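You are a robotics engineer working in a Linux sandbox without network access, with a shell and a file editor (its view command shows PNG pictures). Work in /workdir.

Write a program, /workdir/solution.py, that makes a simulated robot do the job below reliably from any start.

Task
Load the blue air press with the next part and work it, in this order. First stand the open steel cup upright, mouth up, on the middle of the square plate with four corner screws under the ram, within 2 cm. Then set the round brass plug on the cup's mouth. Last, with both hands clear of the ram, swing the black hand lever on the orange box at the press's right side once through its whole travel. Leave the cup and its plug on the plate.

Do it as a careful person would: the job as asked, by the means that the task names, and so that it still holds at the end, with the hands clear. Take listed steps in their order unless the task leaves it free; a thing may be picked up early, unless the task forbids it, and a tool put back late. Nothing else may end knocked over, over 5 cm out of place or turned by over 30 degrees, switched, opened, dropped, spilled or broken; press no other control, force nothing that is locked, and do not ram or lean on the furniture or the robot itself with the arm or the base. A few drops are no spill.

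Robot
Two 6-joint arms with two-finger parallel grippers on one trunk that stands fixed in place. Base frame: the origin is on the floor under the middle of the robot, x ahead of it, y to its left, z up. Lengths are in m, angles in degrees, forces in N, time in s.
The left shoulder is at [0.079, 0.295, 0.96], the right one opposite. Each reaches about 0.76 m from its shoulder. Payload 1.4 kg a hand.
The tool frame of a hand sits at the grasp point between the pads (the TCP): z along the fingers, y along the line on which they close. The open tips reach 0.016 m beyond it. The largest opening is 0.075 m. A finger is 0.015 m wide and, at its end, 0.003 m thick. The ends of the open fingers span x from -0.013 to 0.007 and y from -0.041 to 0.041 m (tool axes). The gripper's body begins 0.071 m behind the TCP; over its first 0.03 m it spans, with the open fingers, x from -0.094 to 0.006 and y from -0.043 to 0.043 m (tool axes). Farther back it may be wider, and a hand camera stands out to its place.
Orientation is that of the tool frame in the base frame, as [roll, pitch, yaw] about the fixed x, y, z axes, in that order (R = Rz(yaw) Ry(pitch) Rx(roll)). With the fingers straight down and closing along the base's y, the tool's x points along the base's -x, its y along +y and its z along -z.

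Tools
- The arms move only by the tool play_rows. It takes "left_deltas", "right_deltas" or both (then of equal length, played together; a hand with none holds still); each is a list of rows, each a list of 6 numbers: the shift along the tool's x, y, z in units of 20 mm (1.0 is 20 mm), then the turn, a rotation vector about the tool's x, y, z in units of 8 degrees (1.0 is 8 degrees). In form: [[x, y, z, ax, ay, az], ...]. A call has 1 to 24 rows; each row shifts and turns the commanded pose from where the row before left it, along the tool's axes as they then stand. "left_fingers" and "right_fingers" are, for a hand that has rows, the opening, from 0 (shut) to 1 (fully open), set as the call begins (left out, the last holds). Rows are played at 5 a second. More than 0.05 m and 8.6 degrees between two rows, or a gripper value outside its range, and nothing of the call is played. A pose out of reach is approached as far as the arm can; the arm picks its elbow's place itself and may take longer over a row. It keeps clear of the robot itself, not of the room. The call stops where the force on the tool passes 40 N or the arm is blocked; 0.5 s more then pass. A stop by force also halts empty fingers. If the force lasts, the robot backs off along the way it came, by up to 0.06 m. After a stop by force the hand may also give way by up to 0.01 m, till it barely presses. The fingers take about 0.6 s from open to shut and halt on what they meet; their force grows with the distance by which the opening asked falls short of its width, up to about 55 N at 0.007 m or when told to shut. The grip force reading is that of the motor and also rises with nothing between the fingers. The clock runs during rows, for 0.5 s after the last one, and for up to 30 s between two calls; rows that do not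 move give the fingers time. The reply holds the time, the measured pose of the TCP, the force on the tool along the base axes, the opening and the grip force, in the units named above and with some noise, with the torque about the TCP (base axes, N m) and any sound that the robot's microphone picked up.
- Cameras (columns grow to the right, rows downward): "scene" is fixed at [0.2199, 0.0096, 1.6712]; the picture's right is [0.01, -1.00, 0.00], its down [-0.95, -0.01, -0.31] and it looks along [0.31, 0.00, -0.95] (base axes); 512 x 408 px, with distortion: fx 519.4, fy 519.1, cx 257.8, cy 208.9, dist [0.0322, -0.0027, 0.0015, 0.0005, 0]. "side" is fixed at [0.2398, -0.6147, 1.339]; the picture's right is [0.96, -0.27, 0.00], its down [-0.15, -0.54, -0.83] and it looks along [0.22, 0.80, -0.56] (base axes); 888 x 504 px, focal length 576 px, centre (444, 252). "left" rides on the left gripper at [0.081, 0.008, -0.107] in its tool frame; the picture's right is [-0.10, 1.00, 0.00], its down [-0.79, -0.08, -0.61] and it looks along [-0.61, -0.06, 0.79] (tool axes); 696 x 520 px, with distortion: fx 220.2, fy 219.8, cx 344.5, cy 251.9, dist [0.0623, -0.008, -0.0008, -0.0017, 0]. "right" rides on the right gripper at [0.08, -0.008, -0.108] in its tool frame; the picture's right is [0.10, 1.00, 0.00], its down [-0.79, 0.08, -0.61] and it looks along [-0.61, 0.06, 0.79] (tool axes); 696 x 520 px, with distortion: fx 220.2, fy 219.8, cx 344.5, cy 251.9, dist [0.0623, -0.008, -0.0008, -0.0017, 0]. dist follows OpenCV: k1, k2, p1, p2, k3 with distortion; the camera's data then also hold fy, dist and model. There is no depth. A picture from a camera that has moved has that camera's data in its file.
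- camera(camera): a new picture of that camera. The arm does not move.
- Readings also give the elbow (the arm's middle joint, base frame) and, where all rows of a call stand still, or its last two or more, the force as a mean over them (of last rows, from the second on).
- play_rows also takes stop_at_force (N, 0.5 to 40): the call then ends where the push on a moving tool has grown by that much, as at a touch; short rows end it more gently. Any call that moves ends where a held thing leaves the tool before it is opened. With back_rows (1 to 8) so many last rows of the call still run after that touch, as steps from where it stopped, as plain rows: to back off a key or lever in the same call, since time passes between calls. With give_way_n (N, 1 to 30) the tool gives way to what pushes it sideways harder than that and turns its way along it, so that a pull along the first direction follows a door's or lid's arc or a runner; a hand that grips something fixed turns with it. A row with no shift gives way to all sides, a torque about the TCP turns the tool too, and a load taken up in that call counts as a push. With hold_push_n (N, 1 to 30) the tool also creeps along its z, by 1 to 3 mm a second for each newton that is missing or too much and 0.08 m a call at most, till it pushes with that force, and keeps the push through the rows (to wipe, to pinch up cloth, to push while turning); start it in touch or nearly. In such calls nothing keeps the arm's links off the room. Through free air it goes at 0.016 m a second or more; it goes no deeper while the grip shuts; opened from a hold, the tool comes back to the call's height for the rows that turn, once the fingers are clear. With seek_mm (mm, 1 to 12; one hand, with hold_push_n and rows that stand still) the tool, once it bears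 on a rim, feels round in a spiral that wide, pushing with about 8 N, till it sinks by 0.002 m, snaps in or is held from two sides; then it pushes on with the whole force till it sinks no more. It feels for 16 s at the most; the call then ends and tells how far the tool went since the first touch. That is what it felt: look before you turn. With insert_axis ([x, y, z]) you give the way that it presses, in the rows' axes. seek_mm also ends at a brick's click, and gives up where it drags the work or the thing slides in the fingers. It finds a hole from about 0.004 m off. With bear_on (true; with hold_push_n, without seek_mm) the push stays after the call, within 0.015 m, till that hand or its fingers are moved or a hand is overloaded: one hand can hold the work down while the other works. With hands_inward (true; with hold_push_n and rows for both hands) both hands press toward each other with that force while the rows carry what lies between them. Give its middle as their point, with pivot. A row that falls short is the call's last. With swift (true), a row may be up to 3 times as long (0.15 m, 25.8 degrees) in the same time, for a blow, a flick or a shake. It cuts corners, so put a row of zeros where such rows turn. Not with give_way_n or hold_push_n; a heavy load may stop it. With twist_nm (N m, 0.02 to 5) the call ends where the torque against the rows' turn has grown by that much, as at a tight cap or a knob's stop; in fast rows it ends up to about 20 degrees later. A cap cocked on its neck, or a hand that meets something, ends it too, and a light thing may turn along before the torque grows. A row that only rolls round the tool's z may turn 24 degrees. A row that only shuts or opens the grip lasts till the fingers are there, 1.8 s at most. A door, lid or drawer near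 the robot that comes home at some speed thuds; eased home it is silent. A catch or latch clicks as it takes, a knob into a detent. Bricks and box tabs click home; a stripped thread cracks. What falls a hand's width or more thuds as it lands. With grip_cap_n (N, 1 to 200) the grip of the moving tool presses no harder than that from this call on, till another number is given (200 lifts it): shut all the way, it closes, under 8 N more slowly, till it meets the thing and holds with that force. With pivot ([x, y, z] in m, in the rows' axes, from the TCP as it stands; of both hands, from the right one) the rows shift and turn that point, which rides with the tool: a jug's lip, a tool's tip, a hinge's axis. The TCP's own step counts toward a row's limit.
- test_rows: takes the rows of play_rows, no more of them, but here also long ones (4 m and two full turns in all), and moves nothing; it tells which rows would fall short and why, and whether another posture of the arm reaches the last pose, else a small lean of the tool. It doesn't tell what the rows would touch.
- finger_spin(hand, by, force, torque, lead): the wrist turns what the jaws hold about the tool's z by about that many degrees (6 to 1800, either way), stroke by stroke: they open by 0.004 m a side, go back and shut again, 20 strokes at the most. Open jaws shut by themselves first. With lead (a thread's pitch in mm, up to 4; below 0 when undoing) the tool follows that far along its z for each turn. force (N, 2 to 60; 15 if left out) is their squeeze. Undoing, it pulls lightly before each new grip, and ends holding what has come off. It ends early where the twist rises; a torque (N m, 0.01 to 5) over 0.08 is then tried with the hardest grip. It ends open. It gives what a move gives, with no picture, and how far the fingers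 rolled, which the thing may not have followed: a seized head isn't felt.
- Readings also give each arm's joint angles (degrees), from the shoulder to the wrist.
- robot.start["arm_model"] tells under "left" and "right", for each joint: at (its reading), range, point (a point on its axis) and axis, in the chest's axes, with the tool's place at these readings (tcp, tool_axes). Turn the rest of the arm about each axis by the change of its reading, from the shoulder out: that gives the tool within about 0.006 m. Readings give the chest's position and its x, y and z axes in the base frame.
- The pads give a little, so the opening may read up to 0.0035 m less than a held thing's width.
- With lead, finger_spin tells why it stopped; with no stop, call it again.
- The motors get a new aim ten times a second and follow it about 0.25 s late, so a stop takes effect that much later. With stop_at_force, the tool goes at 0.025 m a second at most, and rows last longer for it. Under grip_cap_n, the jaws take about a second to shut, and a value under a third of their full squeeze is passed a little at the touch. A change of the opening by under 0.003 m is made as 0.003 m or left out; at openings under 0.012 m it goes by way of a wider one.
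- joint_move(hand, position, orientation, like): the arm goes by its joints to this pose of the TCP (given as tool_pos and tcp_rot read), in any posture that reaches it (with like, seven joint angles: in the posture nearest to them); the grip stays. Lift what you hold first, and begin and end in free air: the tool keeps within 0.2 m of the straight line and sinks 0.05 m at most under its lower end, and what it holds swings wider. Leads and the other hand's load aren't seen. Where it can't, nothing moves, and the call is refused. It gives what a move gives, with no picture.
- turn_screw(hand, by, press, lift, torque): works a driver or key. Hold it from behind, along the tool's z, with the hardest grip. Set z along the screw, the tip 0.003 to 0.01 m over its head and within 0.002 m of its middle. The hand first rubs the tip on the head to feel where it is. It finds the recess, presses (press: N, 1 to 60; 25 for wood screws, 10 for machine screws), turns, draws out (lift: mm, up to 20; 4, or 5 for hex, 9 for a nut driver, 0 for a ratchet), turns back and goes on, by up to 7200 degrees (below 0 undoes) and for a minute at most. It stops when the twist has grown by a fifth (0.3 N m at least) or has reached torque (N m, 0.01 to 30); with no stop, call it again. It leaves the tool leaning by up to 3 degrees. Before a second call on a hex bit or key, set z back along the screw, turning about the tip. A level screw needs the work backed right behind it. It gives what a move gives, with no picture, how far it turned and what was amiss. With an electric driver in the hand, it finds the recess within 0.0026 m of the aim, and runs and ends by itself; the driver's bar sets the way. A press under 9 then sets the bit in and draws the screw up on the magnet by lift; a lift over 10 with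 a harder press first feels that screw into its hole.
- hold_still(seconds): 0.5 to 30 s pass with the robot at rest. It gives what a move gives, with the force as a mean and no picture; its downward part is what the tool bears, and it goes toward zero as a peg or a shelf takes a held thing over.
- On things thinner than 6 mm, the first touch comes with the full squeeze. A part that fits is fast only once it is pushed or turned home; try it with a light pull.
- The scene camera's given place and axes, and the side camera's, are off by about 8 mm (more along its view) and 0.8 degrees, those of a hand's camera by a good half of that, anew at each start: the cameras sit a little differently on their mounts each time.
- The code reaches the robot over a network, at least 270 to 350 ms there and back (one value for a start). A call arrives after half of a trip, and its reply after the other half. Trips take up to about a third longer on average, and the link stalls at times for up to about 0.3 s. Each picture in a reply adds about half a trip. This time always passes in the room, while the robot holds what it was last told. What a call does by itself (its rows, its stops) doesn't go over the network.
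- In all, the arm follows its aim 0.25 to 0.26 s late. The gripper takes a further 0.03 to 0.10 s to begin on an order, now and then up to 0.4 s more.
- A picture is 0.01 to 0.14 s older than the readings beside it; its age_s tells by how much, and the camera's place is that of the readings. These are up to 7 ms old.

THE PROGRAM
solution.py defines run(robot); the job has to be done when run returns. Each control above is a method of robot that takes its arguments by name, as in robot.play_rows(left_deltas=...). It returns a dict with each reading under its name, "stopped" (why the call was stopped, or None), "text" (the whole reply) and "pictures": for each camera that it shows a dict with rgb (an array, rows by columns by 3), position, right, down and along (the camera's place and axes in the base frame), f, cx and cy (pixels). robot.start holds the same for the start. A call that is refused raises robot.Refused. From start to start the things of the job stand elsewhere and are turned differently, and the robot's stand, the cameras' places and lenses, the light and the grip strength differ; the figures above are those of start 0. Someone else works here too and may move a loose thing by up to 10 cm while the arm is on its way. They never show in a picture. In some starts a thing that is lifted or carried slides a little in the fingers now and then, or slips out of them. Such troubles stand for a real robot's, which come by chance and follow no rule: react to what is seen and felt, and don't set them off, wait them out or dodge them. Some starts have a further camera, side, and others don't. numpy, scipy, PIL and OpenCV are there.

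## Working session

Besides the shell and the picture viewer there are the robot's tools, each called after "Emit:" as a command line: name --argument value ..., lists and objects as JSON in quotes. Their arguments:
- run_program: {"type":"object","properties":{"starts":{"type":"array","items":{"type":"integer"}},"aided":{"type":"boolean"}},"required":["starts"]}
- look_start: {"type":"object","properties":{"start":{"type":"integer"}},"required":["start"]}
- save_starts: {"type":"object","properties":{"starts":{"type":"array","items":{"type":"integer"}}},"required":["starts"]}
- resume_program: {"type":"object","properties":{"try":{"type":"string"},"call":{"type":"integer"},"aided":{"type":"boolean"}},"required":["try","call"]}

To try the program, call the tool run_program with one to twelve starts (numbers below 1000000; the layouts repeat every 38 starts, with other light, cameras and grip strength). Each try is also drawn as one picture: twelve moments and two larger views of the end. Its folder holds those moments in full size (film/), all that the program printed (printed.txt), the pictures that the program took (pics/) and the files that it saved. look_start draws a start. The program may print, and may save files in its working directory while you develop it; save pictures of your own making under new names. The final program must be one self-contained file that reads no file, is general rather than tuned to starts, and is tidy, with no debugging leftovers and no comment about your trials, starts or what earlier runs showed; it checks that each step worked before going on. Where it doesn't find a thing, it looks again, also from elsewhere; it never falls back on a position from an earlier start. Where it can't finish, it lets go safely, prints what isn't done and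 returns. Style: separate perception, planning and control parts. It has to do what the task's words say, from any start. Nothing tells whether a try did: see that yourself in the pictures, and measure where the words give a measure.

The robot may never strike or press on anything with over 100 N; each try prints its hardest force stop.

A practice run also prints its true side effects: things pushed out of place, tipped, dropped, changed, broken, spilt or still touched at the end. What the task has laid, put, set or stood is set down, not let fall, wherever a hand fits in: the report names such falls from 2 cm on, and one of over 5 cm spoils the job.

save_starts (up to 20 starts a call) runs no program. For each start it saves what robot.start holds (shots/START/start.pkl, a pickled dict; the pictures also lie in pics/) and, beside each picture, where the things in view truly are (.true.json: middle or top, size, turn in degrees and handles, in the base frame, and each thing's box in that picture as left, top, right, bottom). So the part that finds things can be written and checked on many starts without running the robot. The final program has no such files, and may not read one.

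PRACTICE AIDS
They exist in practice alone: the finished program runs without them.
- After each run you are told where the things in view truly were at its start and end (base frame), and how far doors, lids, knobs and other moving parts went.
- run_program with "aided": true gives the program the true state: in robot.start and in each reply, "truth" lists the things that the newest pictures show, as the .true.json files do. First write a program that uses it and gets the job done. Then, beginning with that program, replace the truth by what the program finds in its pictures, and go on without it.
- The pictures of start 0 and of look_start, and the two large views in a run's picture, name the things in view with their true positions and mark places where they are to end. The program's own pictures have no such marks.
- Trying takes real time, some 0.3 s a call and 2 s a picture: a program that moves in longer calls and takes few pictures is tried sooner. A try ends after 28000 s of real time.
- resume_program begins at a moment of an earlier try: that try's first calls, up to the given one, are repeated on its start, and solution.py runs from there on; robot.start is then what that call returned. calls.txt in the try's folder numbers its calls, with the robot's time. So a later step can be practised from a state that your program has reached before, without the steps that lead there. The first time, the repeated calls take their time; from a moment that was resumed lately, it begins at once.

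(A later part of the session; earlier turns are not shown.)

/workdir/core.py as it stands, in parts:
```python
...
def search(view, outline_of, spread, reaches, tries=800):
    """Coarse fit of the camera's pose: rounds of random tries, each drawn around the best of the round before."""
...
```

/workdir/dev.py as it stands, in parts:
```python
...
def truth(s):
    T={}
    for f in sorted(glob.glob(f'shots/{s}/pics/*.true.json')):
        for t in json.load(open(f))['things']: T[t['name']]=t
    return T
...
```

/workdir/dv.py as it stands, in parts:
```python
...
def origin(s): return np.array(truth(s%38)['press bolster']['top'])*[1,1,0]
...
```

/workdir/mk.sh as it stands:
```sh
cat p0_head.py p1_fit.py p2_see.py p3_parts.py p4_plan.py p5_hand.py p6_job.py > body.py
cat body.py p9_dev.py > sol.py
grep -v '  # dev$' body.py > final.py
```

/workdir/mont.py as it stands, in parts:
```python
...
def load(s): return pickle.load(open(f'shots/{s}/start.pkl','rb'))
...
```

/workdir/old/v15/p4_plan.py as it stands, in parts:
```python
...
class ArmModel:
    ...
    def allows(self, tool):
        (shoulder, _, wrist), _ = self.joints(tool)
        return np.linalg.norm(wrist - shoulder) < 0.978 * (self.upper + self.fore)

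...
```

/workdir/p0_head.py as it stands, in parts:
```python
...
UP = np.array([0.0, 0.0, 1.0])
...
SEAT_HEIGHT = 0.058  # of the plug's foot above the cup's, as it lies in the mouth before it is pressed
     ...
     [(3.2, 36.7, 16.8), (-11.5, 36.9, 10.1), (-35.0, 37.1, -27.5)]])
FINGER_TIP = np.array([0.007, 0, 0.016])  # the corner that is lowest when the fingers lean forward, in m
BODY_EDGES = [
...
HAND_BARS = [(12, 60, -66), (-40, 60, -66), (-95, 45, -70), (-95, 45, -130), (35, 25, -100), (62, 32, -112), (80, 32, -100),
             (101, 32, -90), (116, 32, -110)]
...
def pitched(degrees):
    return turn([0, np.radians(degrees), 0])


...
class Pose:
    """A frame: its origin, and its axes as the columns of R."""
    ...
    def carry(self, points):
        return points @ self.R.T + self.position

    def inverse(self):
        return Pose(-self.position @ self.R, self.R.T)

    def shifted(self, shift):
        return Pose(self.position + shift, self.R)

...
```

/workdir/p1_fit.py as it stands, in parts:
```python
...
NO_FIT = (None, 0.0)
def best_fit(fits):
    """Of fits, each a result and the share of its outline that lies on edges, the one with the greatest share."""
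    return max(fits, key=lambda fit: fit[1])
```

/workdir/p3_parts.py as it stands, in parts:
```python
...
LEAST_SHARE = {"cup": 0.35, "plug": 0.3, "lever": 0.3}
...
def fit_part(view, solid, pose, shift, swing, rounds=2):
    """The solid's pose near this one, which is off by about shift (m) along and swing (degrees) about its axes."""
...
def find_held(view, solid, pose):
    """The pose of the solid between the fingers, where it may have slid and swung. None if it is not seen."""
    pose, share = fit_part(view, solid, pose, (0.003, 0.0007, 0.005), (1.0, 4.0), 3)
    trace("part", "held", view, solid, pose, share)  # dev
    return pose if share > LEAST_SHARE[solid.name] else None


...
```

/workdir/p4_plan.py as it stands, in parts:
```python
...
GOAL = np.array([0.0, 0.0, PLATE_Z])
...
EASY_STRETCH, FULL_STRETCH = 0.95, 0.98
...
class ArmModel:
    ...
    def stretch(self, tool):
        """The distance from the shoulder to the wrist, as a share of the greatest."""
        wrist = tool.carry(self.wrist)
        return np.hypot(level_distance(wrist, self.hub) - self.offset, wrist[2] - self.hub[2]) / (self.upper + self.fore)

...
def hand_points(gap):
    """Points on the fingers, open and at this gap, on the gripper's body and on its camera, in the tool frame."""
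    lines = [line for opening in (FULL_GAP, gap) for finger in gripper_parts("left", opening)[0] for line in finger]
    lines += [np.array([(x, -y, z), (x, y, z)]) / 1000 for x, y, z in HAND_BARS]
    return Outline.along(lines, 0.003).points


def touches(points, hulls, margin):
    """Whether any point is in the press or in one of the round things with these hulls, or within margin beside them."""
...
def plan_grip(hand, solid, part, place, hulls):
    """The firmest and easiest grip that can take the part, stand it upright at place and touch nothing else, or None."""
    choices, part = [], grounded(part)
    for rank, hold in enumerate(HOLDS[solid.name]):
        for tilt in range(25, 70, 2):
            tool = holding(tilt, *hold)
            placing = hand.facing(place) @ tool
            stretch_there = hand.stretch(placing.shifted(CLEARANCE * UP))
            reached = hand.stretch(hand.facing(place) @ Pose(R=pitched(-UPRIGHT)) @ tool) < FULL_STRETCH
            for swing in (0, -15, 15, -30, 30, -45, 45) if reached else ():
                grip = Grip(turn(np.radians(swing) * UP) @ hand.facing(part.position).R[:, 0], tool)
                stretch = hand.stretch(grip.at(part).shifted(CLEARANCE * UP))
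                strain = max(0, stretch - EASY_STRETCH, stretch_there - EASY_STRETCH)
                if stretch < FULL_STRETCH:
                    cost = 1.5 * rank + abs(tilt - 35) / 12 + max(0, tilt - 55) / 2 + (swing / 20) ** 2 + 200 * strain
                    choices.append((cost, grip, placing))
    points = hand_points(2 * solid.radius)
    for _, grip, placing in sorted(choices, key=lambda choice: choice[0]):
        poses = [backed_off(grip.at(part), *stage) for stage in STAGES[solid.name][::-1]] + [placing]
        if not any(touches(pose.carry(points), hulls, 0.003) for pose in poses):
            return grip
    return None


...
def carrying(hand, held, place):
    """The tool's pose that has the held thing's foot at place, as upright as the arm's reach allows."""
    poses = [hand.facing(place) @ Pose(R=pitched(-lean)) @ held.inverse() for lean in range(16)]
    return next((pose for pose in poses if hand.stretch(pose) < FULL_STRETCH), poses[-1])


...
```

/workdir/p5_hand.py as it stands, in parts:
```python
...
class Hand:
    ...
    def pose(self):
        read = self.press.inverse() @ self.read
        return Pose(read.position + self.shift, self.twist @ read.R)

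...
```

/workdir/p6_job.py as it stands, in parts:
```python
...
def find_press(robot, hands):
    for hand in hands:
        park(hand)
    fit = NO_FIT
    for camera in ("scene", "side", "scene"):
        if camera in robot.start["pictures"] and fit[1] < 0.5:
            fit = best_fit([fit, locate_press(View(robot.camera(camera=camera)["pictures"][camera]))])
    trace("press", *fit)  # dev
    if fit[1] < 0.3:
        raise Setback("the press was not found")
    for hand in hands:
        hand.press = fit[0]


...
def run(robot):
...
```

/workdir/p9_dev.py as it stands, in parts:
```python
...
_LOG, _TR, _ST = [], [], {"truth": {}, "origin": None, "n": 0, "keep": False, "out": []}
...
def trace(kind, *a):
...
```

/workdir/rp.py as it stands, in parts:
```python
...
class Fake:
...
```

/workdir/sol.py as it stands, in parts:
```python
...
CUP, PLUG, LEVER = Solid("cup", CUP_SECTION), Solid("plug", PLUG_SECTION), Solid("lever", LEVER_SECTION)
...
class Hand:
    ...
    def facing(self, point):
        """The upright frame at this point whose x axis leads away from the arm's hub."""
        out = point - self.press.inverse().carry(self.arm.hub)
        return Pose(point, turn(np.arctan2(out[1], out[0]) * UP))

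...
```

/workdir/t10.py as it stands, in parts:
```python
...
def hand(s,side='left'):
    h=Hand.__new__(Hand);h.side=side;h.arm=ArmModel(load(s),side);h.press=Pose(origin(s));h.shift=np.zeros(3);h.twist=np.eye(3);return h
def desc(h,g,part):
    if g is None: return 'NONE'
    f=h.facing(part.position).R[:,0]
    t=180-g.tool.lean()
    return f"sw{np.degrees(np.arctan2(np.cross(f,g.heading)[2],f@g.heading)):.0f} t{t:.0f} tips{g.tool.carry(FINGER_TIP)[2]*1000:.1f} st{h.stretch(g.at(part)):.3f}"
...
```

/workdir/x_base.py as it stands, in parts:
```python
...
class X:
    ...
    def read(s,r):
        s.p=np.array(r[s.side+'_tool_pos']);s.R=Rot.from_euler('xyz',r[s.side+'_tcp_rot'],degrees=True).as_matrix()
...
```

```bash
cd /workdir && mkdir -p old/v18 && cp p[0-9]*.py old/v18/ && cat > t13.py <<'E'
from t10 import *
for s in range(38):
    T=truth(s);O=origin(s);h=hand(s)
    if 'steel housing' not in T or 'brass end plug' not in T: print(s,'-');continue
    cup=Pose(np.array(T['steel housing']['centre'])-O-0.03*UP);plug=Pose(np.array(T['brass end plug']['centre'])-O-0.011*UP)
    g=plan_grip(h,CUP,cup,GOAL,[plug.carry(PLUG.hull)]);c=Pose(GOAL)
    g2=plan_grip(h,PLUG,plug,GOAL+SEAT_HEIGHT*UP,[c.carry(CUP.hull)])
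    print(s,O[:2]*1000,cup.position[:2]*1000,desc(h,g,cup),plug.position[:2]*1000,desc(h,g2,plug),sep=' | ')
E
cat dv.py | head -30; python t13.py > v/before.txt
python - <<'E'
import re
s=open('p0_head.py').read()
s=s.replace('''FINGER_TIP = np''','''FINGER_BACK = [(7, 41, 16), (-13, 41, 10), (-42, 42, -35)]  # round the end of a finger's outer face, which the camera misses
FINGER_TIP = np''')
open('p0_head.py','w').write(s)
s=open('p4_plan.py').read()
s=s.replace('''    lines += [np.array([(x, -y, z), (x, y, z)]) / 1000 for x, y, z in HAND_BARS]
''','''    lines += [np.array(FINGER_BACK) * [1, way, 1] / 1000 for way in (1, -1)]
    lines += [np.array([(x, -y, z), (x, y, z)]) / 1000 for x, y, z in HAND_BARS]
''')
s=s.replace('''    """The tool's pose that has the held thing's foot at place, as upright as the arm's reach allows."""
    poses = [hand.facing(place) @ Pose(R=pitched(-lean)) @ held.inverse() for lean in range(16)]
    return next((pose for pose in poses if hand.stretch(pose) < FULL_STRETCH), poses[-1])
''','''    """The tool's pose that has the held thing's foot at place: upright, or leaning a little where that spares the arm."""
    poses = [hand.facing(place) @ Pose(R=pitched(-lean)) @ held.inverse() for lean in range(16)]
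    strains = np.maximum(0, [hand.stretch(pose) - EASY_STRETCH for pose in poses])
    return poses[np.hypot(np.arange(len(poses)) / 4, strains / 0.015).argmin()]
''')
open('p4_plan.py','w').write(s)
E
sh mk.sh; python t13.py > v/after.txt; cat v/after.txt; diff v/before.txt v/after.txt
```

```text
from sol import *
from dev import load,truth,mont,gam
import pickle,time,sys
np.set_printoptions(precision=4,suppress=True,linewidth=200)
def draw(v,P,col=(255,0,0),z=2,flip=False,crop=None,g=0.7,im=None):
    if im is None: im=cv2.resize(gam(v.rgb,g),None,fx=z,fy=z,interpolation=cv2.INTER_CUBIC)
    for u in v.project(P):
        if abs(u).max()<2000: cv2.circle(im,tuple(int(a) for a in ((u+.5)*z*16-8)),16,col,-1,cv2.LINE_AA,4)
    if crop is not None: im=im[max(0,int(crop[1]*z)):int(crop[3]*z),max(0,int(crop[0]*z)):int(crop[2]*z)]
    return im[::-1,::-1].copy() if flip else im
def zoom(v,c,P,half=50,z=5,txt=''):
    u=np.clip(v.project(c),half,np.array(v.rgb.shape[1::-1])-half-1);x0,y0=(u-half).round().astype(int);cr=(x0,y0,x0+2*half,y0+2*half)
    im=draw(v,P,z=z,flip=True,crop=cr,g=0.6);cv2.putText(im,txt,(5,20),0,0.6,(255,255,0),2);return im
def zpart(v,so,p,half=50,z=5,txt=''):
    return zoom(v,p.carry(UP*so.height/2),p.carry(part_outline(so,p,v.in_frame(p)).points),half,z,txt)
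def pose(r,c): return Pose(r[c+'_tool_pos'],Rotation.from_euler('xyz',r[c+'_tcp_rot'],degrees=True).as_matrix())
def origin(s): return np.array(truth(s%38)['press bolster']['top'])*[1,1,0]
def nominal(s,c):
    st=load(s);return View(st['pictures'][c]).in_frame(pose(st,c)).camera
0 | [610.  55.] | [-134.   83.] | sw0 t37 tips27.0 st0.634 | [ 20. 184.] | sw0 t39 tips5.5 st0.846
1 | [660. 105.] | [-138.  179.] | sw0 t45 tips27.0 st0.600 | [ 20. 182.] | sw0 t45 tips5.5 st0.888
2 | [560.   5.] | [-98. 186.] | sw0 t35 tips27.0 st0.595 | [ 20. 184.] | sw0 t35 tips5.5 st0.800
3 | [610.  55.] | [-120.   57.] | sw0 t37 tips27.0 st0.677 | [ 20. 183.] | sw0 t39 tips5.5 st0.846
4 | [660.  55.] | [-126.  184.] | sw0 t49 tips27.0 st0.600 | [ 20. 160.] | sw0 t49 tips5.5 st0.870
5 | [610. 105.] | [-132.    5.] | sw0 t35 tips27.0 st0.675 | [ 20. 187.] | sw0 t35 tips5.5 st0.873
6 | [560.   5.] | [-98. 182.] | sw0 t35 tips27.0 st0.596 | [ 20. 180.] | sw0 t35 tips5.5 st0.800
7 | [560.  55.] | [-121.  145.] | sw0 t35 tips27.0 st0.548 | [  2. 142.] | sw0 t35 tips16.3 st0.763
8 | [610. 105.] | [-135.  182.] | sw0 t35 tips27.0 st0.592 | [  0. 142.] | sw0 t35 tips16.3 st0.840
9 | [610.  55.] | [-101.  195.] | sw0 t37 tips27.0 st0.644 | [ 20. 183.] | sw0 t39 tips5.5 st0.846
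10 | [610.  55.] | [-116.  200.] | sw0 t37 tips27.0 st0.615 | [ 20. 163.] | sw0 t39 tips5.5 st0.850
11 | [560.  55.] | [-104.  186.] | sw0 t35 tips27.0 st0.564 | [ 20. 168.] | sw0 t35 tips5.5 st0.787
12 | [610. 105.] | [-120.   23.] | sw0 t35 tips27.0 st0.682 | [ 20. 187.] | sw0 t35 tips5.5 st0.873
13 | [560.   5.] | [-115.  196.] | sw0 t35 tips27.0 st0.559 | [ 20. 191.] | sw0 t35 tips5.5 st0.796
14 | [610.  55.] | [-75. 205.] | sw0 t37 tips27.0 st0.691 | [ 20. 187.] | sw0 t39 tips5.5 st0.845
15 | [660.   5.] | [-110.  199.] | sw0 t53 tips27.0 st0.613 | [ 20. 173.] | sw0 t53 tips12.5 st0.851
16 | [660. 105.] | [-108.  206.] | sw0 t45 tips27.0 st0.657 | [ 20. 169.] | sw0 t45 tips5.5 st0.890
17 | [610.   5.] | [-86. 182.] | sw0 t43 tips27.0 st0.645 | [ 20. 175.] | sw0 t43 tips5.5 st0.831
18 | [560. 105.] | [-133.  146.] | sw0 t35 tips27.0 st0.509 | [  0. 142.] | sw0 t35 tips16.3 st0.746
19 | [560.  55.] | [-138.  218.] | sw0 t35 tips27.0 st0.496 | [ 20. 164.] | sw0 t35 tips5.5 st0.789
20 | [610.   5.] | [-134.  155.] | sw0 t43 tips27.0 st0.571 | [ 20. 177.] | sw0 t43 tips5.5 st0.830
21 | [560.   5.] | [-78. 172.] | sw0 t35 tips27.0 st0.636 | [ 20. 185.] | sw0 t35 tips5.5 st0.797
22 | [660.  55.] | [-138.  154.] | sw0 t49 tips27.0 st0.587 | [ 20. 185.] | sw0 t49 tips5.5 st0.864
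23 | [610.   5.] | [-101.  164.] | sw0 t43 tips27.0 st0.626 | [ 20. 170.] | sw0 t43 tips5.5 st0.833
24 | [610.  55.] | [-69. 146.] | sw0 t37 tips27.0 st0.718 | [ 20. 190.] | sw0 t39 tips5.5 st0.844
25 | [660.  55.] | [-83. 162.] | sw0 t49 tips27.0 st0.688 | [ 20. 190.] | sw0 t49 tips5.5 st0.863
26 | [610.   5.] | [-130.  127.] | sw0 t43 tips27.0 st0.597 | [ 20. 183.] | sw0 t43 tips5.5 st0.828
27 | [560. 105.] | [-130.  180.] | sw0 t35 tips27.0 st0.510 | [ 20. 189.] | sw0 t35 tips5.5 st0.777
28 | [610.  55.] | [-122.  151.] | sw0 t37 tips27.0 st0.619 | [  6. 142.] | sw0 t39 tips16.3 st0.831
29 | [660. 105.] | [-131.   81.] | sw0 t45 tips27.0 st0.639 | [  8. 142.] | sw0 t45 tips16.3 st0.868
30 | [560.  55.] | [-88. 177.] | sw0 t35 tips27.0 st0.596 | [ 20. 173.] | sw0 t35 tips5.5 st0.786
31 | [610. 105.] | [-120.   50.] | sw0 t35 tips27.0 st0.663 | [ 20. 186.] | sw0 t35 tips5.5 st0.872
32 | [610. 105.] | [-96. 191.] | sw0 t35 tips27.0 st0.665 | [ 20. 170.] | sw0 t35 tips5.5 st0.874
33 | [560.  55.] | [-120.  168.] | sw0 t35 tips27.0 st0.542 | [ 20. 182.] | sw0 t35 tips5.5 st0.784
34 | [560. 105.] | [-67. 182.] | sw0 t35 tips27.0 st0.626 | [ 20. 178.] | sw0 t35 tips5.5 st0.777
35 | [560. 105.] | [-128.  127.] | sw0 t35 tips27.0 st0.524 | [ 20. 182.] | sw0 t35 tips5.5 st0.777
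36 | [610.   5.] | [-91. 155.] | sw0 t43 tips27.0 st0.649 | [ 20. 184.] | sw0 t43 tips5.5 st0.828
37 | [610.  55.] | [-134.  103.] | sw0 t37 tips27.0 st0.621 | [ 20. 177.] | sw0 t39 tips5.5 st0.847
```

```bash
cd /workdir && grep -h "held" runs/02[0-4]*/trace.txt | python -c "
import sys,re,numpy as np
R=[]
for l in sys.stdin:
    m=re.search(r'held (\w+) \[.*?\] lean (\S+) sh (\S+) err \[(.*?)\] true tilt (\S+)',l)
    if m:
        e=np.array(m[4].split(),float);R.append((m[1],float(m[2]),float(m[3]),e,float(m[5])))
        if np.hypot(*e[:2])>2.6 or abs(e[2])>3.5 or abs(float(m[2])-float(m[5]))>3 or float(m[3])<0.5: print(l.strip())
print(len(R))
for k in ('cup','plug'): print(k,np.percentile([r[2] for r in R if r[0]==k],[1,5,25,50]))
"; cat > t14.py <<'E'
from t10 import *
h=hand(9)
for p in [(14.7,149.1),(12,150),(12,155),(0,145),(0,150),(0,156),(-60,150)]:
    plug=Pose((p[0]/1000,p[1]/1000,0.78));print(p,desc(h,plan_grip(h,PLUG,plug,GOAL+SEAT_HEIGHT*UP,[Pose(GOAL).carry(CUP.hull)]),plug))
E
python t14.py
```

```text
19       held cup [ -4.3   4.1 796. ] lean 2.2 sh 0.70 err [-1.1  5.8  1.9] true tilt 1
58       held plug [ 10.3 177.7 815.4] lean 2.6 sh 0.92 err [-2.3  1.6  0.4] true tilt 3
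80       held plug [  3.1 129.9 804.9] lean 5.5 sh 0.74 err [-3.6 -1.1  1.9] true tilt 9
86       held plug [ -2.3   0.9 857.3] lean 2.8 sh 0.75 err [-0.8  2.7 -1.7] true tilt 2
21       held cup [-135.9  146.2  812.9] lean 1.5 sh 0.73 err [ 0.9 -0.   3.8] true tilt 1
24       held cup [-75.  184.4 804.6] lean 1.1 sh 0.77 err [2.6 0.5 1.5] true tilt 1
19       held cup [ -5.    6.8 796.3] lean 1.9 sh 0.76 err [-0.9 10.7  2.2] true tilt 1
33       held plug [ 15.1 173.3 799.8] lean 0.5 sh 0.84 err [-2.8  0.2  0.8] true tilt 1
45       held plug [ -5.7  -1.7 862.8] lean 1.9 sh 0.77 err [-1.   2.5 -0.2] true tilt 1
34       held cup [-143.9  184.8  808.9] lean 1.6 sh 0.73 err [1.  0.5 3.8] true tilt 1
19       held cup [ -3.    4.9 793.2] lean 0.7 sh 0.83 err [ 0.3 10.2  0.1] true tilt 0
20       held cup [-139.2  143.2  812.8] lean 1.9 sh 0.70 err [ 0.8 -3.   3.7] true tilt 1
46       held plug [ -9.9  10.9 861.7] lean 1.5 sh 0.57 err [-3.6  2.9  0.7] true tilt 0
19       held cup [ -2.9   3.5 792.2] lean 3.8 sh 0.78 err [ 2.1 -1.  -1. ] true tilt 0
48       held plug [ -3.4   4.3 860.7] lean 1.0 sh 0.77 err [-2.2  2.2  0.7] true tilt 1
51       held plug [ -7.6   6.6 859.5] lean 2.3 sh 0.78 err [-3.2  2.6  1.5] true tilt 1
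116       held plug [ -9.4  -2.4 857.9] lean 6.6 sh 0.46 err [ 2.4  0.2 -4.2] true tilt 1
194
cup [0.5748 0.616  0.7    0.73  ]
plug [0.5744 0.592  0.67   0.74  ]
(14.7, 149.1) sw-30 t39 tips5.5 st0.883
(12, 150) sw-30 t39 tips5.5 st0.878
(12, 155) sw0 t39 tips5.5 st0.837
(0, 145) sw0 t39 tips16.3 st0.818
(0, 150) sw-30 t39 tips5.5 st0.855
(0, 156) sw0 t39 tips5.5 st0.814
(-60, 150) sw-30 t39 tips5.5 st0.743
```

```bash
cd /workdir && python - <<'E'
s=open('p3_parts.py').read()
s=s.replace('''    pose, share = fit_part(view, solid, pose, (0.003, 0.0007, 0.005), (1.0, 4.0), 3)
    trace("part", "held", view, solid, pose, share)  # dev
    return pose if share > LEAST_SHARE[solid.name] else None
''','''    fit = NO_FIT
    for slide in (0, 0.005, 0.010, 0.015):
        if fit[1] < 0.57:
            fit = best_fit([fit, fit_part(view, solid, pose.shifted(-slide * UP), (0.003, 0.0007, 0.005), (1.0, 4.0), 3)])
    trace("part", "held", view, solid, *fit)  # dev
    return fit[0] if fit[1] > LEAST_SHARE[solid.name] else None
''')
open('p3_parts.py','w').write(s)
s=open('p4_plan.py').read()
s=s.replace("touches(pose.carry(points), hulls, 0.003)","touches(pose.carry(points), hulls, 0.004)")
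open('p4_plan.py','w').write(s)
E
sh mk.sh; python t13.py > v/after.txt; diff v/before.txt v/after.txt; python t14.py
cat > t15.py <<'E'
import pickle,sol,sys
from rp import Fake
import importlib.util
# old code replays the log; the new fit is tried on each held picture
import subprocess
subprocess.run("cd old/v18 && cat p0_head.py p1_fit.py p2_see.py p3_parts.py p4_plan.py p5_hand.py p6_job.py p9_dev.py > ../../sol18.py",shell=True)
import sol18,numpy as np
L=pickle.load(open(f'runs/{sys.argv[1]}/log.pkl','rb'))
old=sol18.find_held
def spy(view,solid,pose):
    a=old(view,solid,pose)
    sol._ST.update(truth=sol18._ST['truth'],origin=sol18._ST['origin'],n=sol18._ST['n'],out=[])
    sol.find_held(view,getattr(sol,solid.name.upper()),sol.Pose(pose.position,pose.R))
    print(sol18._ST['out'][-1]);print(sol._ST['out'][-1])
    return a
sol18.find_held=spy
try: sol18.run(Fake(L),save=False)
except SystemExit: pass
E
python t15.py 024_start123
```

```text
(14.7, 149.1) sw-30 t39 tips9.0 st0.883
(12, 150) sw-30 t39 tips5.5 st0.878
(12, 155) sw-15 t39 tips5.5 st0.848
(0, 145) sw0 t39 tips16.3 st0.818
(0, 150) sw-30 t39 tips5.5 st0.855
(0, 156) sw0 t39 tips5.5 st0.814
(-60, 150) sw-30 t39 tips5.5 st0.743
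19       held cup [-101.4  195.2  808.6] lean 0.8 sh 0.67 err [1.1 0.  2.5] true tilt 1
19       held cup [-101.4  195.2  808.6] lean 0.8 sh 0.67 err [1.1 0.  2.5] true tilt 1
21       held cup [  1.1  10.8 794.4] lean 0.5 sh 0.66 err [1.  1.5 1.3] true tilt 1
21       held cup [  1.1  10.8 794.4] lean 0.5 sh 0.66 err [1.  1.5 1.3] true tilt 1
23       held cup [  8.4   6.8 817.4] lean 1.9 sh 0.72 err [0.3 0.9 1.3] true tilt 2
23       held cup [  8.4   6.8 817.4] lean 1.9 sh 0.72 err [0.3 0.9 1.3] true tilt 2
25       held cup [ -9.3   2.6 794.1] lean 0.4 sh 0.74 err [0.7 1.8 1. ] true tilt 0
25       held cup [ -9.3   2.6 794.1] lean 0.4 sh 0.74 err [0.7 1.8 1. ] true tilt 0
41       held plug [ 16.5 183.2 800.6] lean 1.4 sh 0.77 err [-0.2  1.2  0.6] true tilt 2
41       held plug [ 16.5 183.2 800.6] lean 1.4 sh 0.77 err [-0.2  1.2  0.6] true tilt 2
Setback: the left arm was stopped in row 6 (left hand): the held thing left the tool
72       held plug [-23.4 147.1 782.8] lean 6.7 sh 0.78 err [-0.1  0.8 -0.2] true tilt 7
72       held plug [-23.4 147.1 782.8] lean 6.7 sh 0.78 err [-0.1  0.8 -0.2] true tilt 7
74       held plug [-43.1 119.2 813.5] lean 10.6 sh 0.62 err [-0.1  0.4  0.4] true tilt 11
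74       held plug [-43.1 119.2 813.5] lean 10.6 sh 0.62 err [-0.1  0.4  0.4] true tilt 11
Setback: the left arm was stopped in row 12 (left hand): the held thing left the tool
103       held plug [ 12.9 100.  796.8] lean 1.7 sh 0.84 err [-0.8  1.  -0.2] true tilt 2
103       held plug [ 12.9 100.  796.8] lean 1.7 sh 0.84 err [-0.8  1.  -0.2] true tilt 2
105       held plug [ 17.7  99.1 823.6] lean 1.0 sh 0.75 err [-0.1  1.   0.6] true tilt 1
105       held plug [ 17.7  99.1 823.6] lean 1.0 sh 0.75 err [-0.1  1.   0.6] true tilt 1
107       held plug [ -5.4  -1.2 897.1] lean 2.0 sh 0.72 err [ 0.2  1.  -0.9] true tilt 1
107       held plug [ -5.4  -1.2 897.1] lean 2.0 sh 0.72 err [ 0.2  1.  -0.9] true tilt 1
109       held plug [-14.8   2.4 862.6] lean 1.0 sh 0.61 err [-0.7  1.2 -0.4] true tilt 2
109       held plug [-14.8   2.4 862.6] lean 1.0 sh 0.61 err [-0.7  1.2 -0.4] true tilt 2
111       held plug [-11.5   0.4 860.4] lean 0.9 sh 0.59 err [-0.5  1.2 -0.6] true tilt 2
111       held plug [-11.5   0.4 860.4] lean 0.9 sh 0.59 err [-0.5  1.2 -0.6] true tilt 2
114       held plug [-11.3   1.  871.5] lean 0.7 sh 0.62 err [-0.3  1.  -0.5] true tilt 2
114       held plug [-11.3   1.  871.5] lean 0.7 sh 0.62 err [-0.3  1.  -0.5] true tilt 2
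116       held plug [ -9.4  -2.4 857.9] lean 6.6 sh 0.46 err [ 2.4  0.2 -4.2] true tilt 1
116       held plug [-12.7  -0.5 860.9] lean 0.7 sh 0.64 err [ 0.2  1.6 -1.1] true tilt 1
118       held plug [-14.1   2.7 853.1] lean 4.4 sh 0.71 err [ 0.6  0.4 -2. ] true tilt 5
118       held plug [-14.1   2.7 853.1] lean 4.4 sh 0.71 err [ 0.6  0.4 -2. ] true tilt 5
120       held plug [-14.5   4.6 857.8] lean 5.1 sh 0.59 err [-0.7  0.2 -1.2] true tilt 6
120       held plug [-14.5   4.6 857.8] lean 5.1 sh 0.59 err [-0.7  0.2 -1.2] true tilt 6
122       held plug [-25.   10.8 866.9] lean 6.4 sh 0.67 err [-0.9  1.2 -2.2] true tilt 6
122       held plug [-25.   10.8 866.9] lean 6.4 sh 0.67 err [-0.9  1.2 -2.2] true tilt 6
Setback: the left arm could not reach its aim
152       held plug [ -0.5 161.3 813.1] lean 0.1 sh 0.77 err [0.5 0.3 0.1] true tilt 1
152       held plug [ -0.5 161.3 813.1] lean 0.1 sh 0.77 err [0.5 0.3 0.1] true tilt 1
154       held plug [ -9.7   9.  890.1] lean 4.3 sh 0.61 err [ 0.5  0.2 -1. ] true tilt 4
154       held plug [ -9.7   9.  890.1] lean 4.3 sh 0.61 err [ 0.5  0.2 -1. ] true tilt 4
156       held plug [-12.4  -0.5 854.2] lean 0.5 sh 0.69 err [-0.4  1.4 -0.8] true tilt 1
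156       held plug [-12.4  -0.5 854.2] lean 0.5 sh 0.69 err [-0.4  1.4 -0.8] true tilt 1
158       held plug [-12.3   0.  853.9] lean 0.4 sh 0.68 err [-0.3  1.  -1.1] true tilt 1
158       held plug [-12.3   0.  853.9] lean 0.4 sh 0.68 err [-0.3  1.  -1.1] true tilt 1
Done: the cup and its plug stand on the plate, and the lever is swung.
```

```bash
cd /workdir && python - <<'E'
import glob,json,cv2,numpy as np
d='runs/023_start123'
cams=[int(l.split()[0]) for l in open(d+'/calls.txt') if 'camera' in l]
P=sorted(f for f in glob.glob(d+'/pics/*.png') if not f.split('/')[-1].startswith('000'))
print(len(cams),len(P))
ims=[]
for c,f in zip(cams,P):
    if 68<=c<=83 or 45<=c<=55:
        j=json.load(open(f[:-3]+'json'))
        print(c,f,np.round(j['position'],4),np.round(np.degrees(np.arcsin(j['along'][2])),1))
        if c in (47,51,53,55,71,73,75,77,79,81,83,68):
            im=cv2.imread(f);im=((im/255.)**0.65*255).astype(np.uint8)[::-1,::-1][120:400,210:490];im=cv2.resize(im,(420,420),interpolation=cv2.INTER_CUBIC).copy();cv2.putText(im,str(c),(5,25),0,0.8,(0,255,255),2);ims.append(im)
cv2.imwrite('v/a.png',np.vstack([np.hstack(ims[i:i+4]) for i in (0,4,8)]))
E
```

```text
50 50
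45 runs/023_start123/pics/059_left.png [0.5013 0.2551 0.869 ] -12.0
47 runs/023_start123/pics/061_left.png [0.5014 0.1122 0.9642] -11.0
49 runs/023_start123/pics/064_left.png [0.4949 0.1081 0.9408] -16.6
51 runs/023_start123/pics/066_left.png [0.4978 0.1108 0.9429] -17.5
53 runs/023_start123/pics/069_left.png [0.498  0.1078 0.9471] -18.0
55 runs/023_start123/pics/071_left.png [0.4949 0.1181 0.9752] -18.1
68 runs/023_start123/pics/087_left.png [0.4888 0.2419 0.8409] -11.0
71 runs/023_start123/pics/091_left.png [0.4871 0.2424 0.8673] -11.9
73 runs/023_start123/pics/093_left.png [0.4865 0.2424 0.8931] -11.8
75 runs/023_start123/pics/096_left.png [0.5006 0.1137 0.9715] -12.2
77 runs/023_start123/pics/098_left.png [0.499  0.1081 0.9424] -17.2
79 runs/023_start123/pics/100_left.png [0.4981 0.1083 0.9442] -17.9
81 runs/023_start123/pics/103_left.png [0.5012 0.1101 0.9554] -17.6
83 runs/023_start123/pics/105_left.png [0.4941 0.1212 0.9514] -21.8
```

View /workdir/v/a.png

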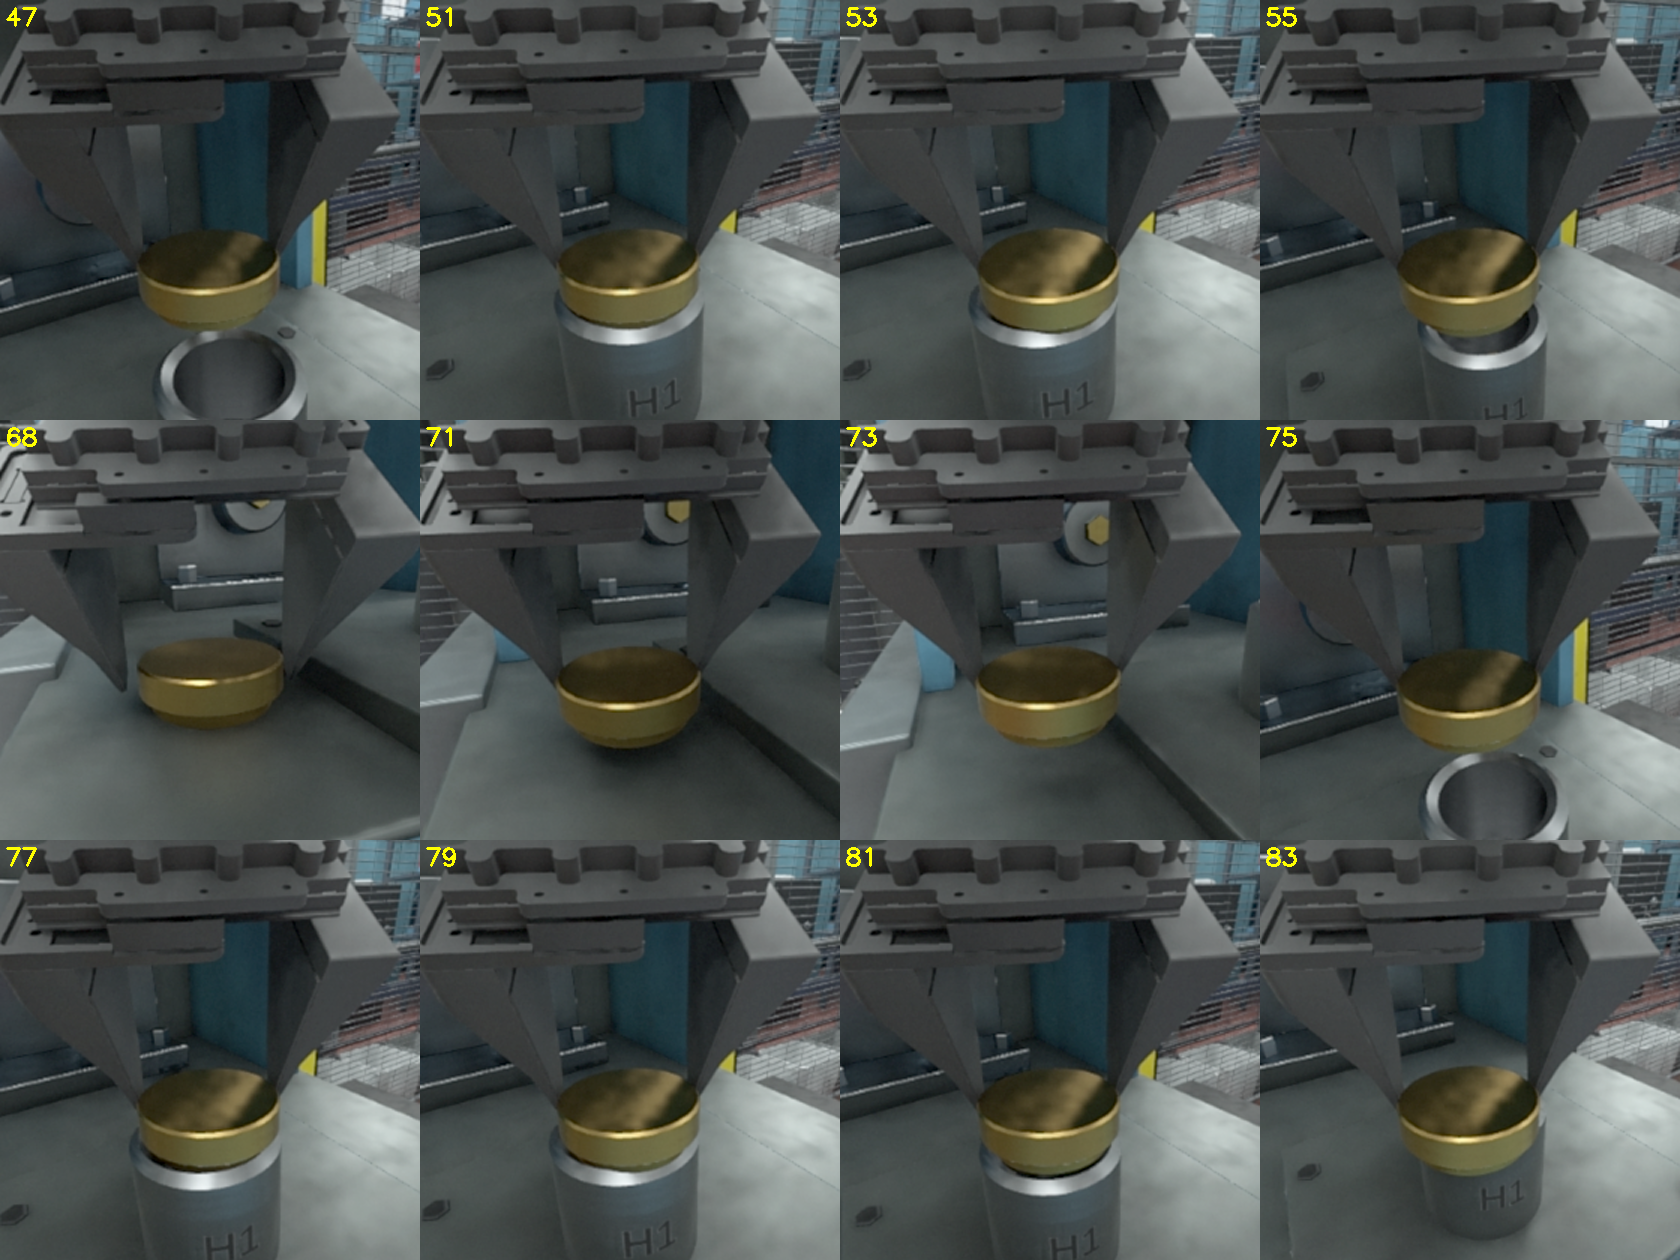

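```bash
cd /workdir && cp sol.py solution.py
```

```text
(no output)
```

Emit:
run_program --starts '[123,53,60,63,47,55]' --aided true

```text
start 123: the program ran to its end; ended at 283 s after 118 calls; force stops 0; side effects: none; picture: runs/025_start123/film.png
truly, at the start (base frame, m): steel housing middle [0.509, 0.25, 0.81], turned -87.0 degrees; press bolster top [0.61, 0.055, 0.795], turned -90.0 degrees; brass end plug middle [0.63, 0.238, 0.791], turned -90.0 degrees; press lever middle [0.529, -0.22, 0.723], turned to -25.0 degrees (shut -25.0, open 25.0)
truly, at the end (base frame, m): steel housing middle [0.605, 0.059, 0.825], turned -109.0 degrees; press bolster top [0.61, 0.055, 0.795], turned -90.0 degrees; brass end plug middle [0.605, 0.059, 0.858], turned -105.0 degrees; press lever middle [0.529, -0.22, 0.657], turned to 25.0 degrees (shut -25.0, open 25.0); press ram middle [0.61, 0.055, 1.04], slid to 0.3665 (shut 0.0, open 0.42)
truly, parts that move: press lever turns from -25 (shut) to 25 (open) degrees: -25 at the start, -25 to 25 on the way, 25 at the end; press ram slides from 0 (shut) to 420 (open) mm: 0 at the start, 0 to 366.5 on the way, 366.5 at the end
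Setback: the left arm was stopped in row 6 (left hand): the held thing left the tool
Setback: the left arm was stopped in row 2 (left hand): the held thing left the tool
Done: the cup and its plug stand on the plate, and the lever is swung.

start 53: the program ran to its end; ended at 396 s after 151 calls; force stops 0; side effects: none; picture: runs/025_start53/film.png
truly, at the start (base frame, m): steel housing middle [0.55, 0.204, 0.81], turned 13.0 degrees; press bolster top [0.66, 0.005, 0.795], turned -90.0 degrees; brass end plug middle [0.68, 0.178, 0.791], turned -90.0 degrees; press lever middle [0.579, -0.27, 0.723], turned to -25.0 degrees (shut -25.0, open 25.0)
truly, at the end (base frame, m): steel housing middle [0.647, 0.011, 0.825], turned -10.0 degrees; press bolster top [0.66, 0.005, 0.795], turned -90.0 degrees; brass end plug middle [0.647, 0.011, 0.858], turned -105.0 degrees; press lever middle [0.579, -0.27, 0.657], turned to 25.0 degrees (shut -25.0, open 25.0)
truly, parts that move: press lever turns from -25 (shut) to 25 (open) degrees: -25 at the start, -25 to 25 on the way, 25 at the end; press ram slides from 0 (shut) to 420 (open) mm: 0 at the start, 0 to 366.5 on the way, 366.5 at the end
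Setback: the left arm was stopped in row 19 (left hand): the arm was blocked
Setback: the left arm was stopped in row 18 (left hand): the arm was blocked
Done: the cup and its plug stand on the plate, and the lever is swung.

start 60: the program ran to its end; ended at 222 s after 85 calls; force stops 0; side effects: none; picture: runs/025_start60/film.png
truly, at the start (base frame, m): steel housing middle [0.522, 0.209, 0.81], turned -169.0 degrees; press bolster top [0.66, 0.055, 0.795], turned -90.0 degrees; brass end plug middle [0.68, 0.24, 0.791], turned -90.0 degrees; press lever middle [0.579, -0.22, 0.723], turned to -25.0 degrees (shut -25.0, open 25.0)
truly, at the end (base frame, m): steel housing middle [0.659, 0.056, 0.825], turned 180.0 degrees; press bolster top [0.66, 0.055, 0.795], turned -90.0 degrees; brass end plug middle [0.659, 0.056, 0.858], turned -101.0 degrees; press lever middle [0.579, -0.22, 0.657], turned to 25.0 degrees (shut -25.0, open 25.0)
truly, parts that move: press lever turns from -25 (shut) to 25 (open) degrees: -25 at the start, -25 to 25 on the way, 25 at the end; press ram slides from 0 (shut) to 420 (open) mm: 246.6 at the start, 246.6 to 366.5 on the way, 366.5 at the end
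Setback: the left arm was stopped in row 6 (left hand): the held thing left the tool
Done: the cup and its plug stand on the plate, and the lever is swung.

start 63: the program ran to its end; ended at 231 s after 89 calls; force stops 0; side effects: none; picture: runs/025_start63/film.png
truly, at the start (base frame, m): steel housing middle [0.577, 0.217, 0.81], turned 29.0 degrees; press bolster top [0.66, 0.055, 0.795], turned -90.0 degrees; brass end plug middle [0.68, 0.245, 0.791], turned -90.0 degrees; press lever middle [0.579, -0.22, 0.723], turned to -25.0 degrees (shut -25.0, open 25.0)
truly, at the end (base frame, m): steel housing middle [0.658, 0.057, 0.825], turned 15.0 degrees; press bolster top [0.66, 0.055, 0.795], turned -90.0 degrees; brass end plug middle [0.658, 0.057, 0.858], turned -107.0 degrees; press lever middle [0.579, -0.22, 0.657], turned to 25.0 degrees (shut -25.0, open 25.0)
truly, parts that move: press lever turns from -25 (shut) to 25 (open) degrees: -25 at the start, -25 to 25 on the way, 25 at the end; press ram slides from 0 (shut) to 420 (open) mm: 222.3 at the start, 222.3 to 366.5 on the way, 366.5 at the end
Setback: the cup was not where it had been
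Done: the cup and its plug stand on the plate, and the lever is swung.

start 47: the program ran to its end; ended at 180 s after 67 calls; force stops 0; side effects: none; picture: runs/025_start47/film.png
truly, at the start (base frame, m): steel housing middle [0.509, 0.25, 0.81], turned -87.0 degrees; press bolster top [0.61, 0.055, 0.795], turned -90.0 degrees; brass end plug middle [0.63, 0.238, 0.791], turned -90.0 degrees; press lever middle [0.529, -0.22, 0.723], turned to -25.0 degrees (shut -25.0, open 25.0)
truly, at the end (base frame, m): steel housing middle [0.61, 0.063, 0.825], turned -104.0 degrees; press bolster top [0.61, 0.055, 0.795], turned -90.0 degrees; brass end plug middle [0.61, 0.063, 0.858], turned -107.0 degrees; press lever middle [0.529, -0.22, 0.657], turned to 25.0 degrees (shut -25.0, open 25.0); press ram middle [0.61, 0.055, 1.04], slid to 0.3665 (shut 0.0, open 0.42)
truly, parts that move: press lever turns from -25 (shut) to 25 (open) degrees: -25 at the start, -25 to 25 on the way, 25 at the end; press ram slides from 0 (shut) to 420 (open) mm: 366.5 at the start, 366.5 to 366.5 on the way, 366.5 at the end
Done: the cup and its plug stand on the plate, and the lever is swung.

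start 55: the program ran to its end; ended at 198 s after 75 calls; force stops 0; side effects: none; picture: runs/025_start55/film.png
truly, at the start (base frame, m): steel housing middle [0.524, 0.187, 0.81], turned -31.0 degrees; press bolster top [0.61, 0.005, 0.795], turned -90.0 degrees; brass end plug middle [0.63, 0.18, 0.791], turned -90.0 degrees; press lever middle [0.529, -0.27, 0.723], turned to -25.0 degrees (shut -25.0, open 25.0)
truly, at the end (base frame, m): steel housing middle [0.607, 0.008, 0.825], turned -46.0 degrees; press bolster top [0.61, 0.005, 0.795], turned -90.0 degrees; brass end plug middle [0.607, 0.008, 0.858], turned -106.0 degrees; press lever middle [0.529, -0.27, 0.657], turned to 25.0 degrees (shut -25.0, open 25.0)
truly, parts that move: press lever turns from -25 (shut) to 25 (open) degrees: -25 at the start, -25 to 25 on the way, 25 at the end; press ram slides from 0 (shut) to 420 (open) mm: 237.1 at the start, 237.1 to 366.5 on the way, 366.5 at the end
Done: the cup and its plug stand on the plate, and the lever is swung.
```

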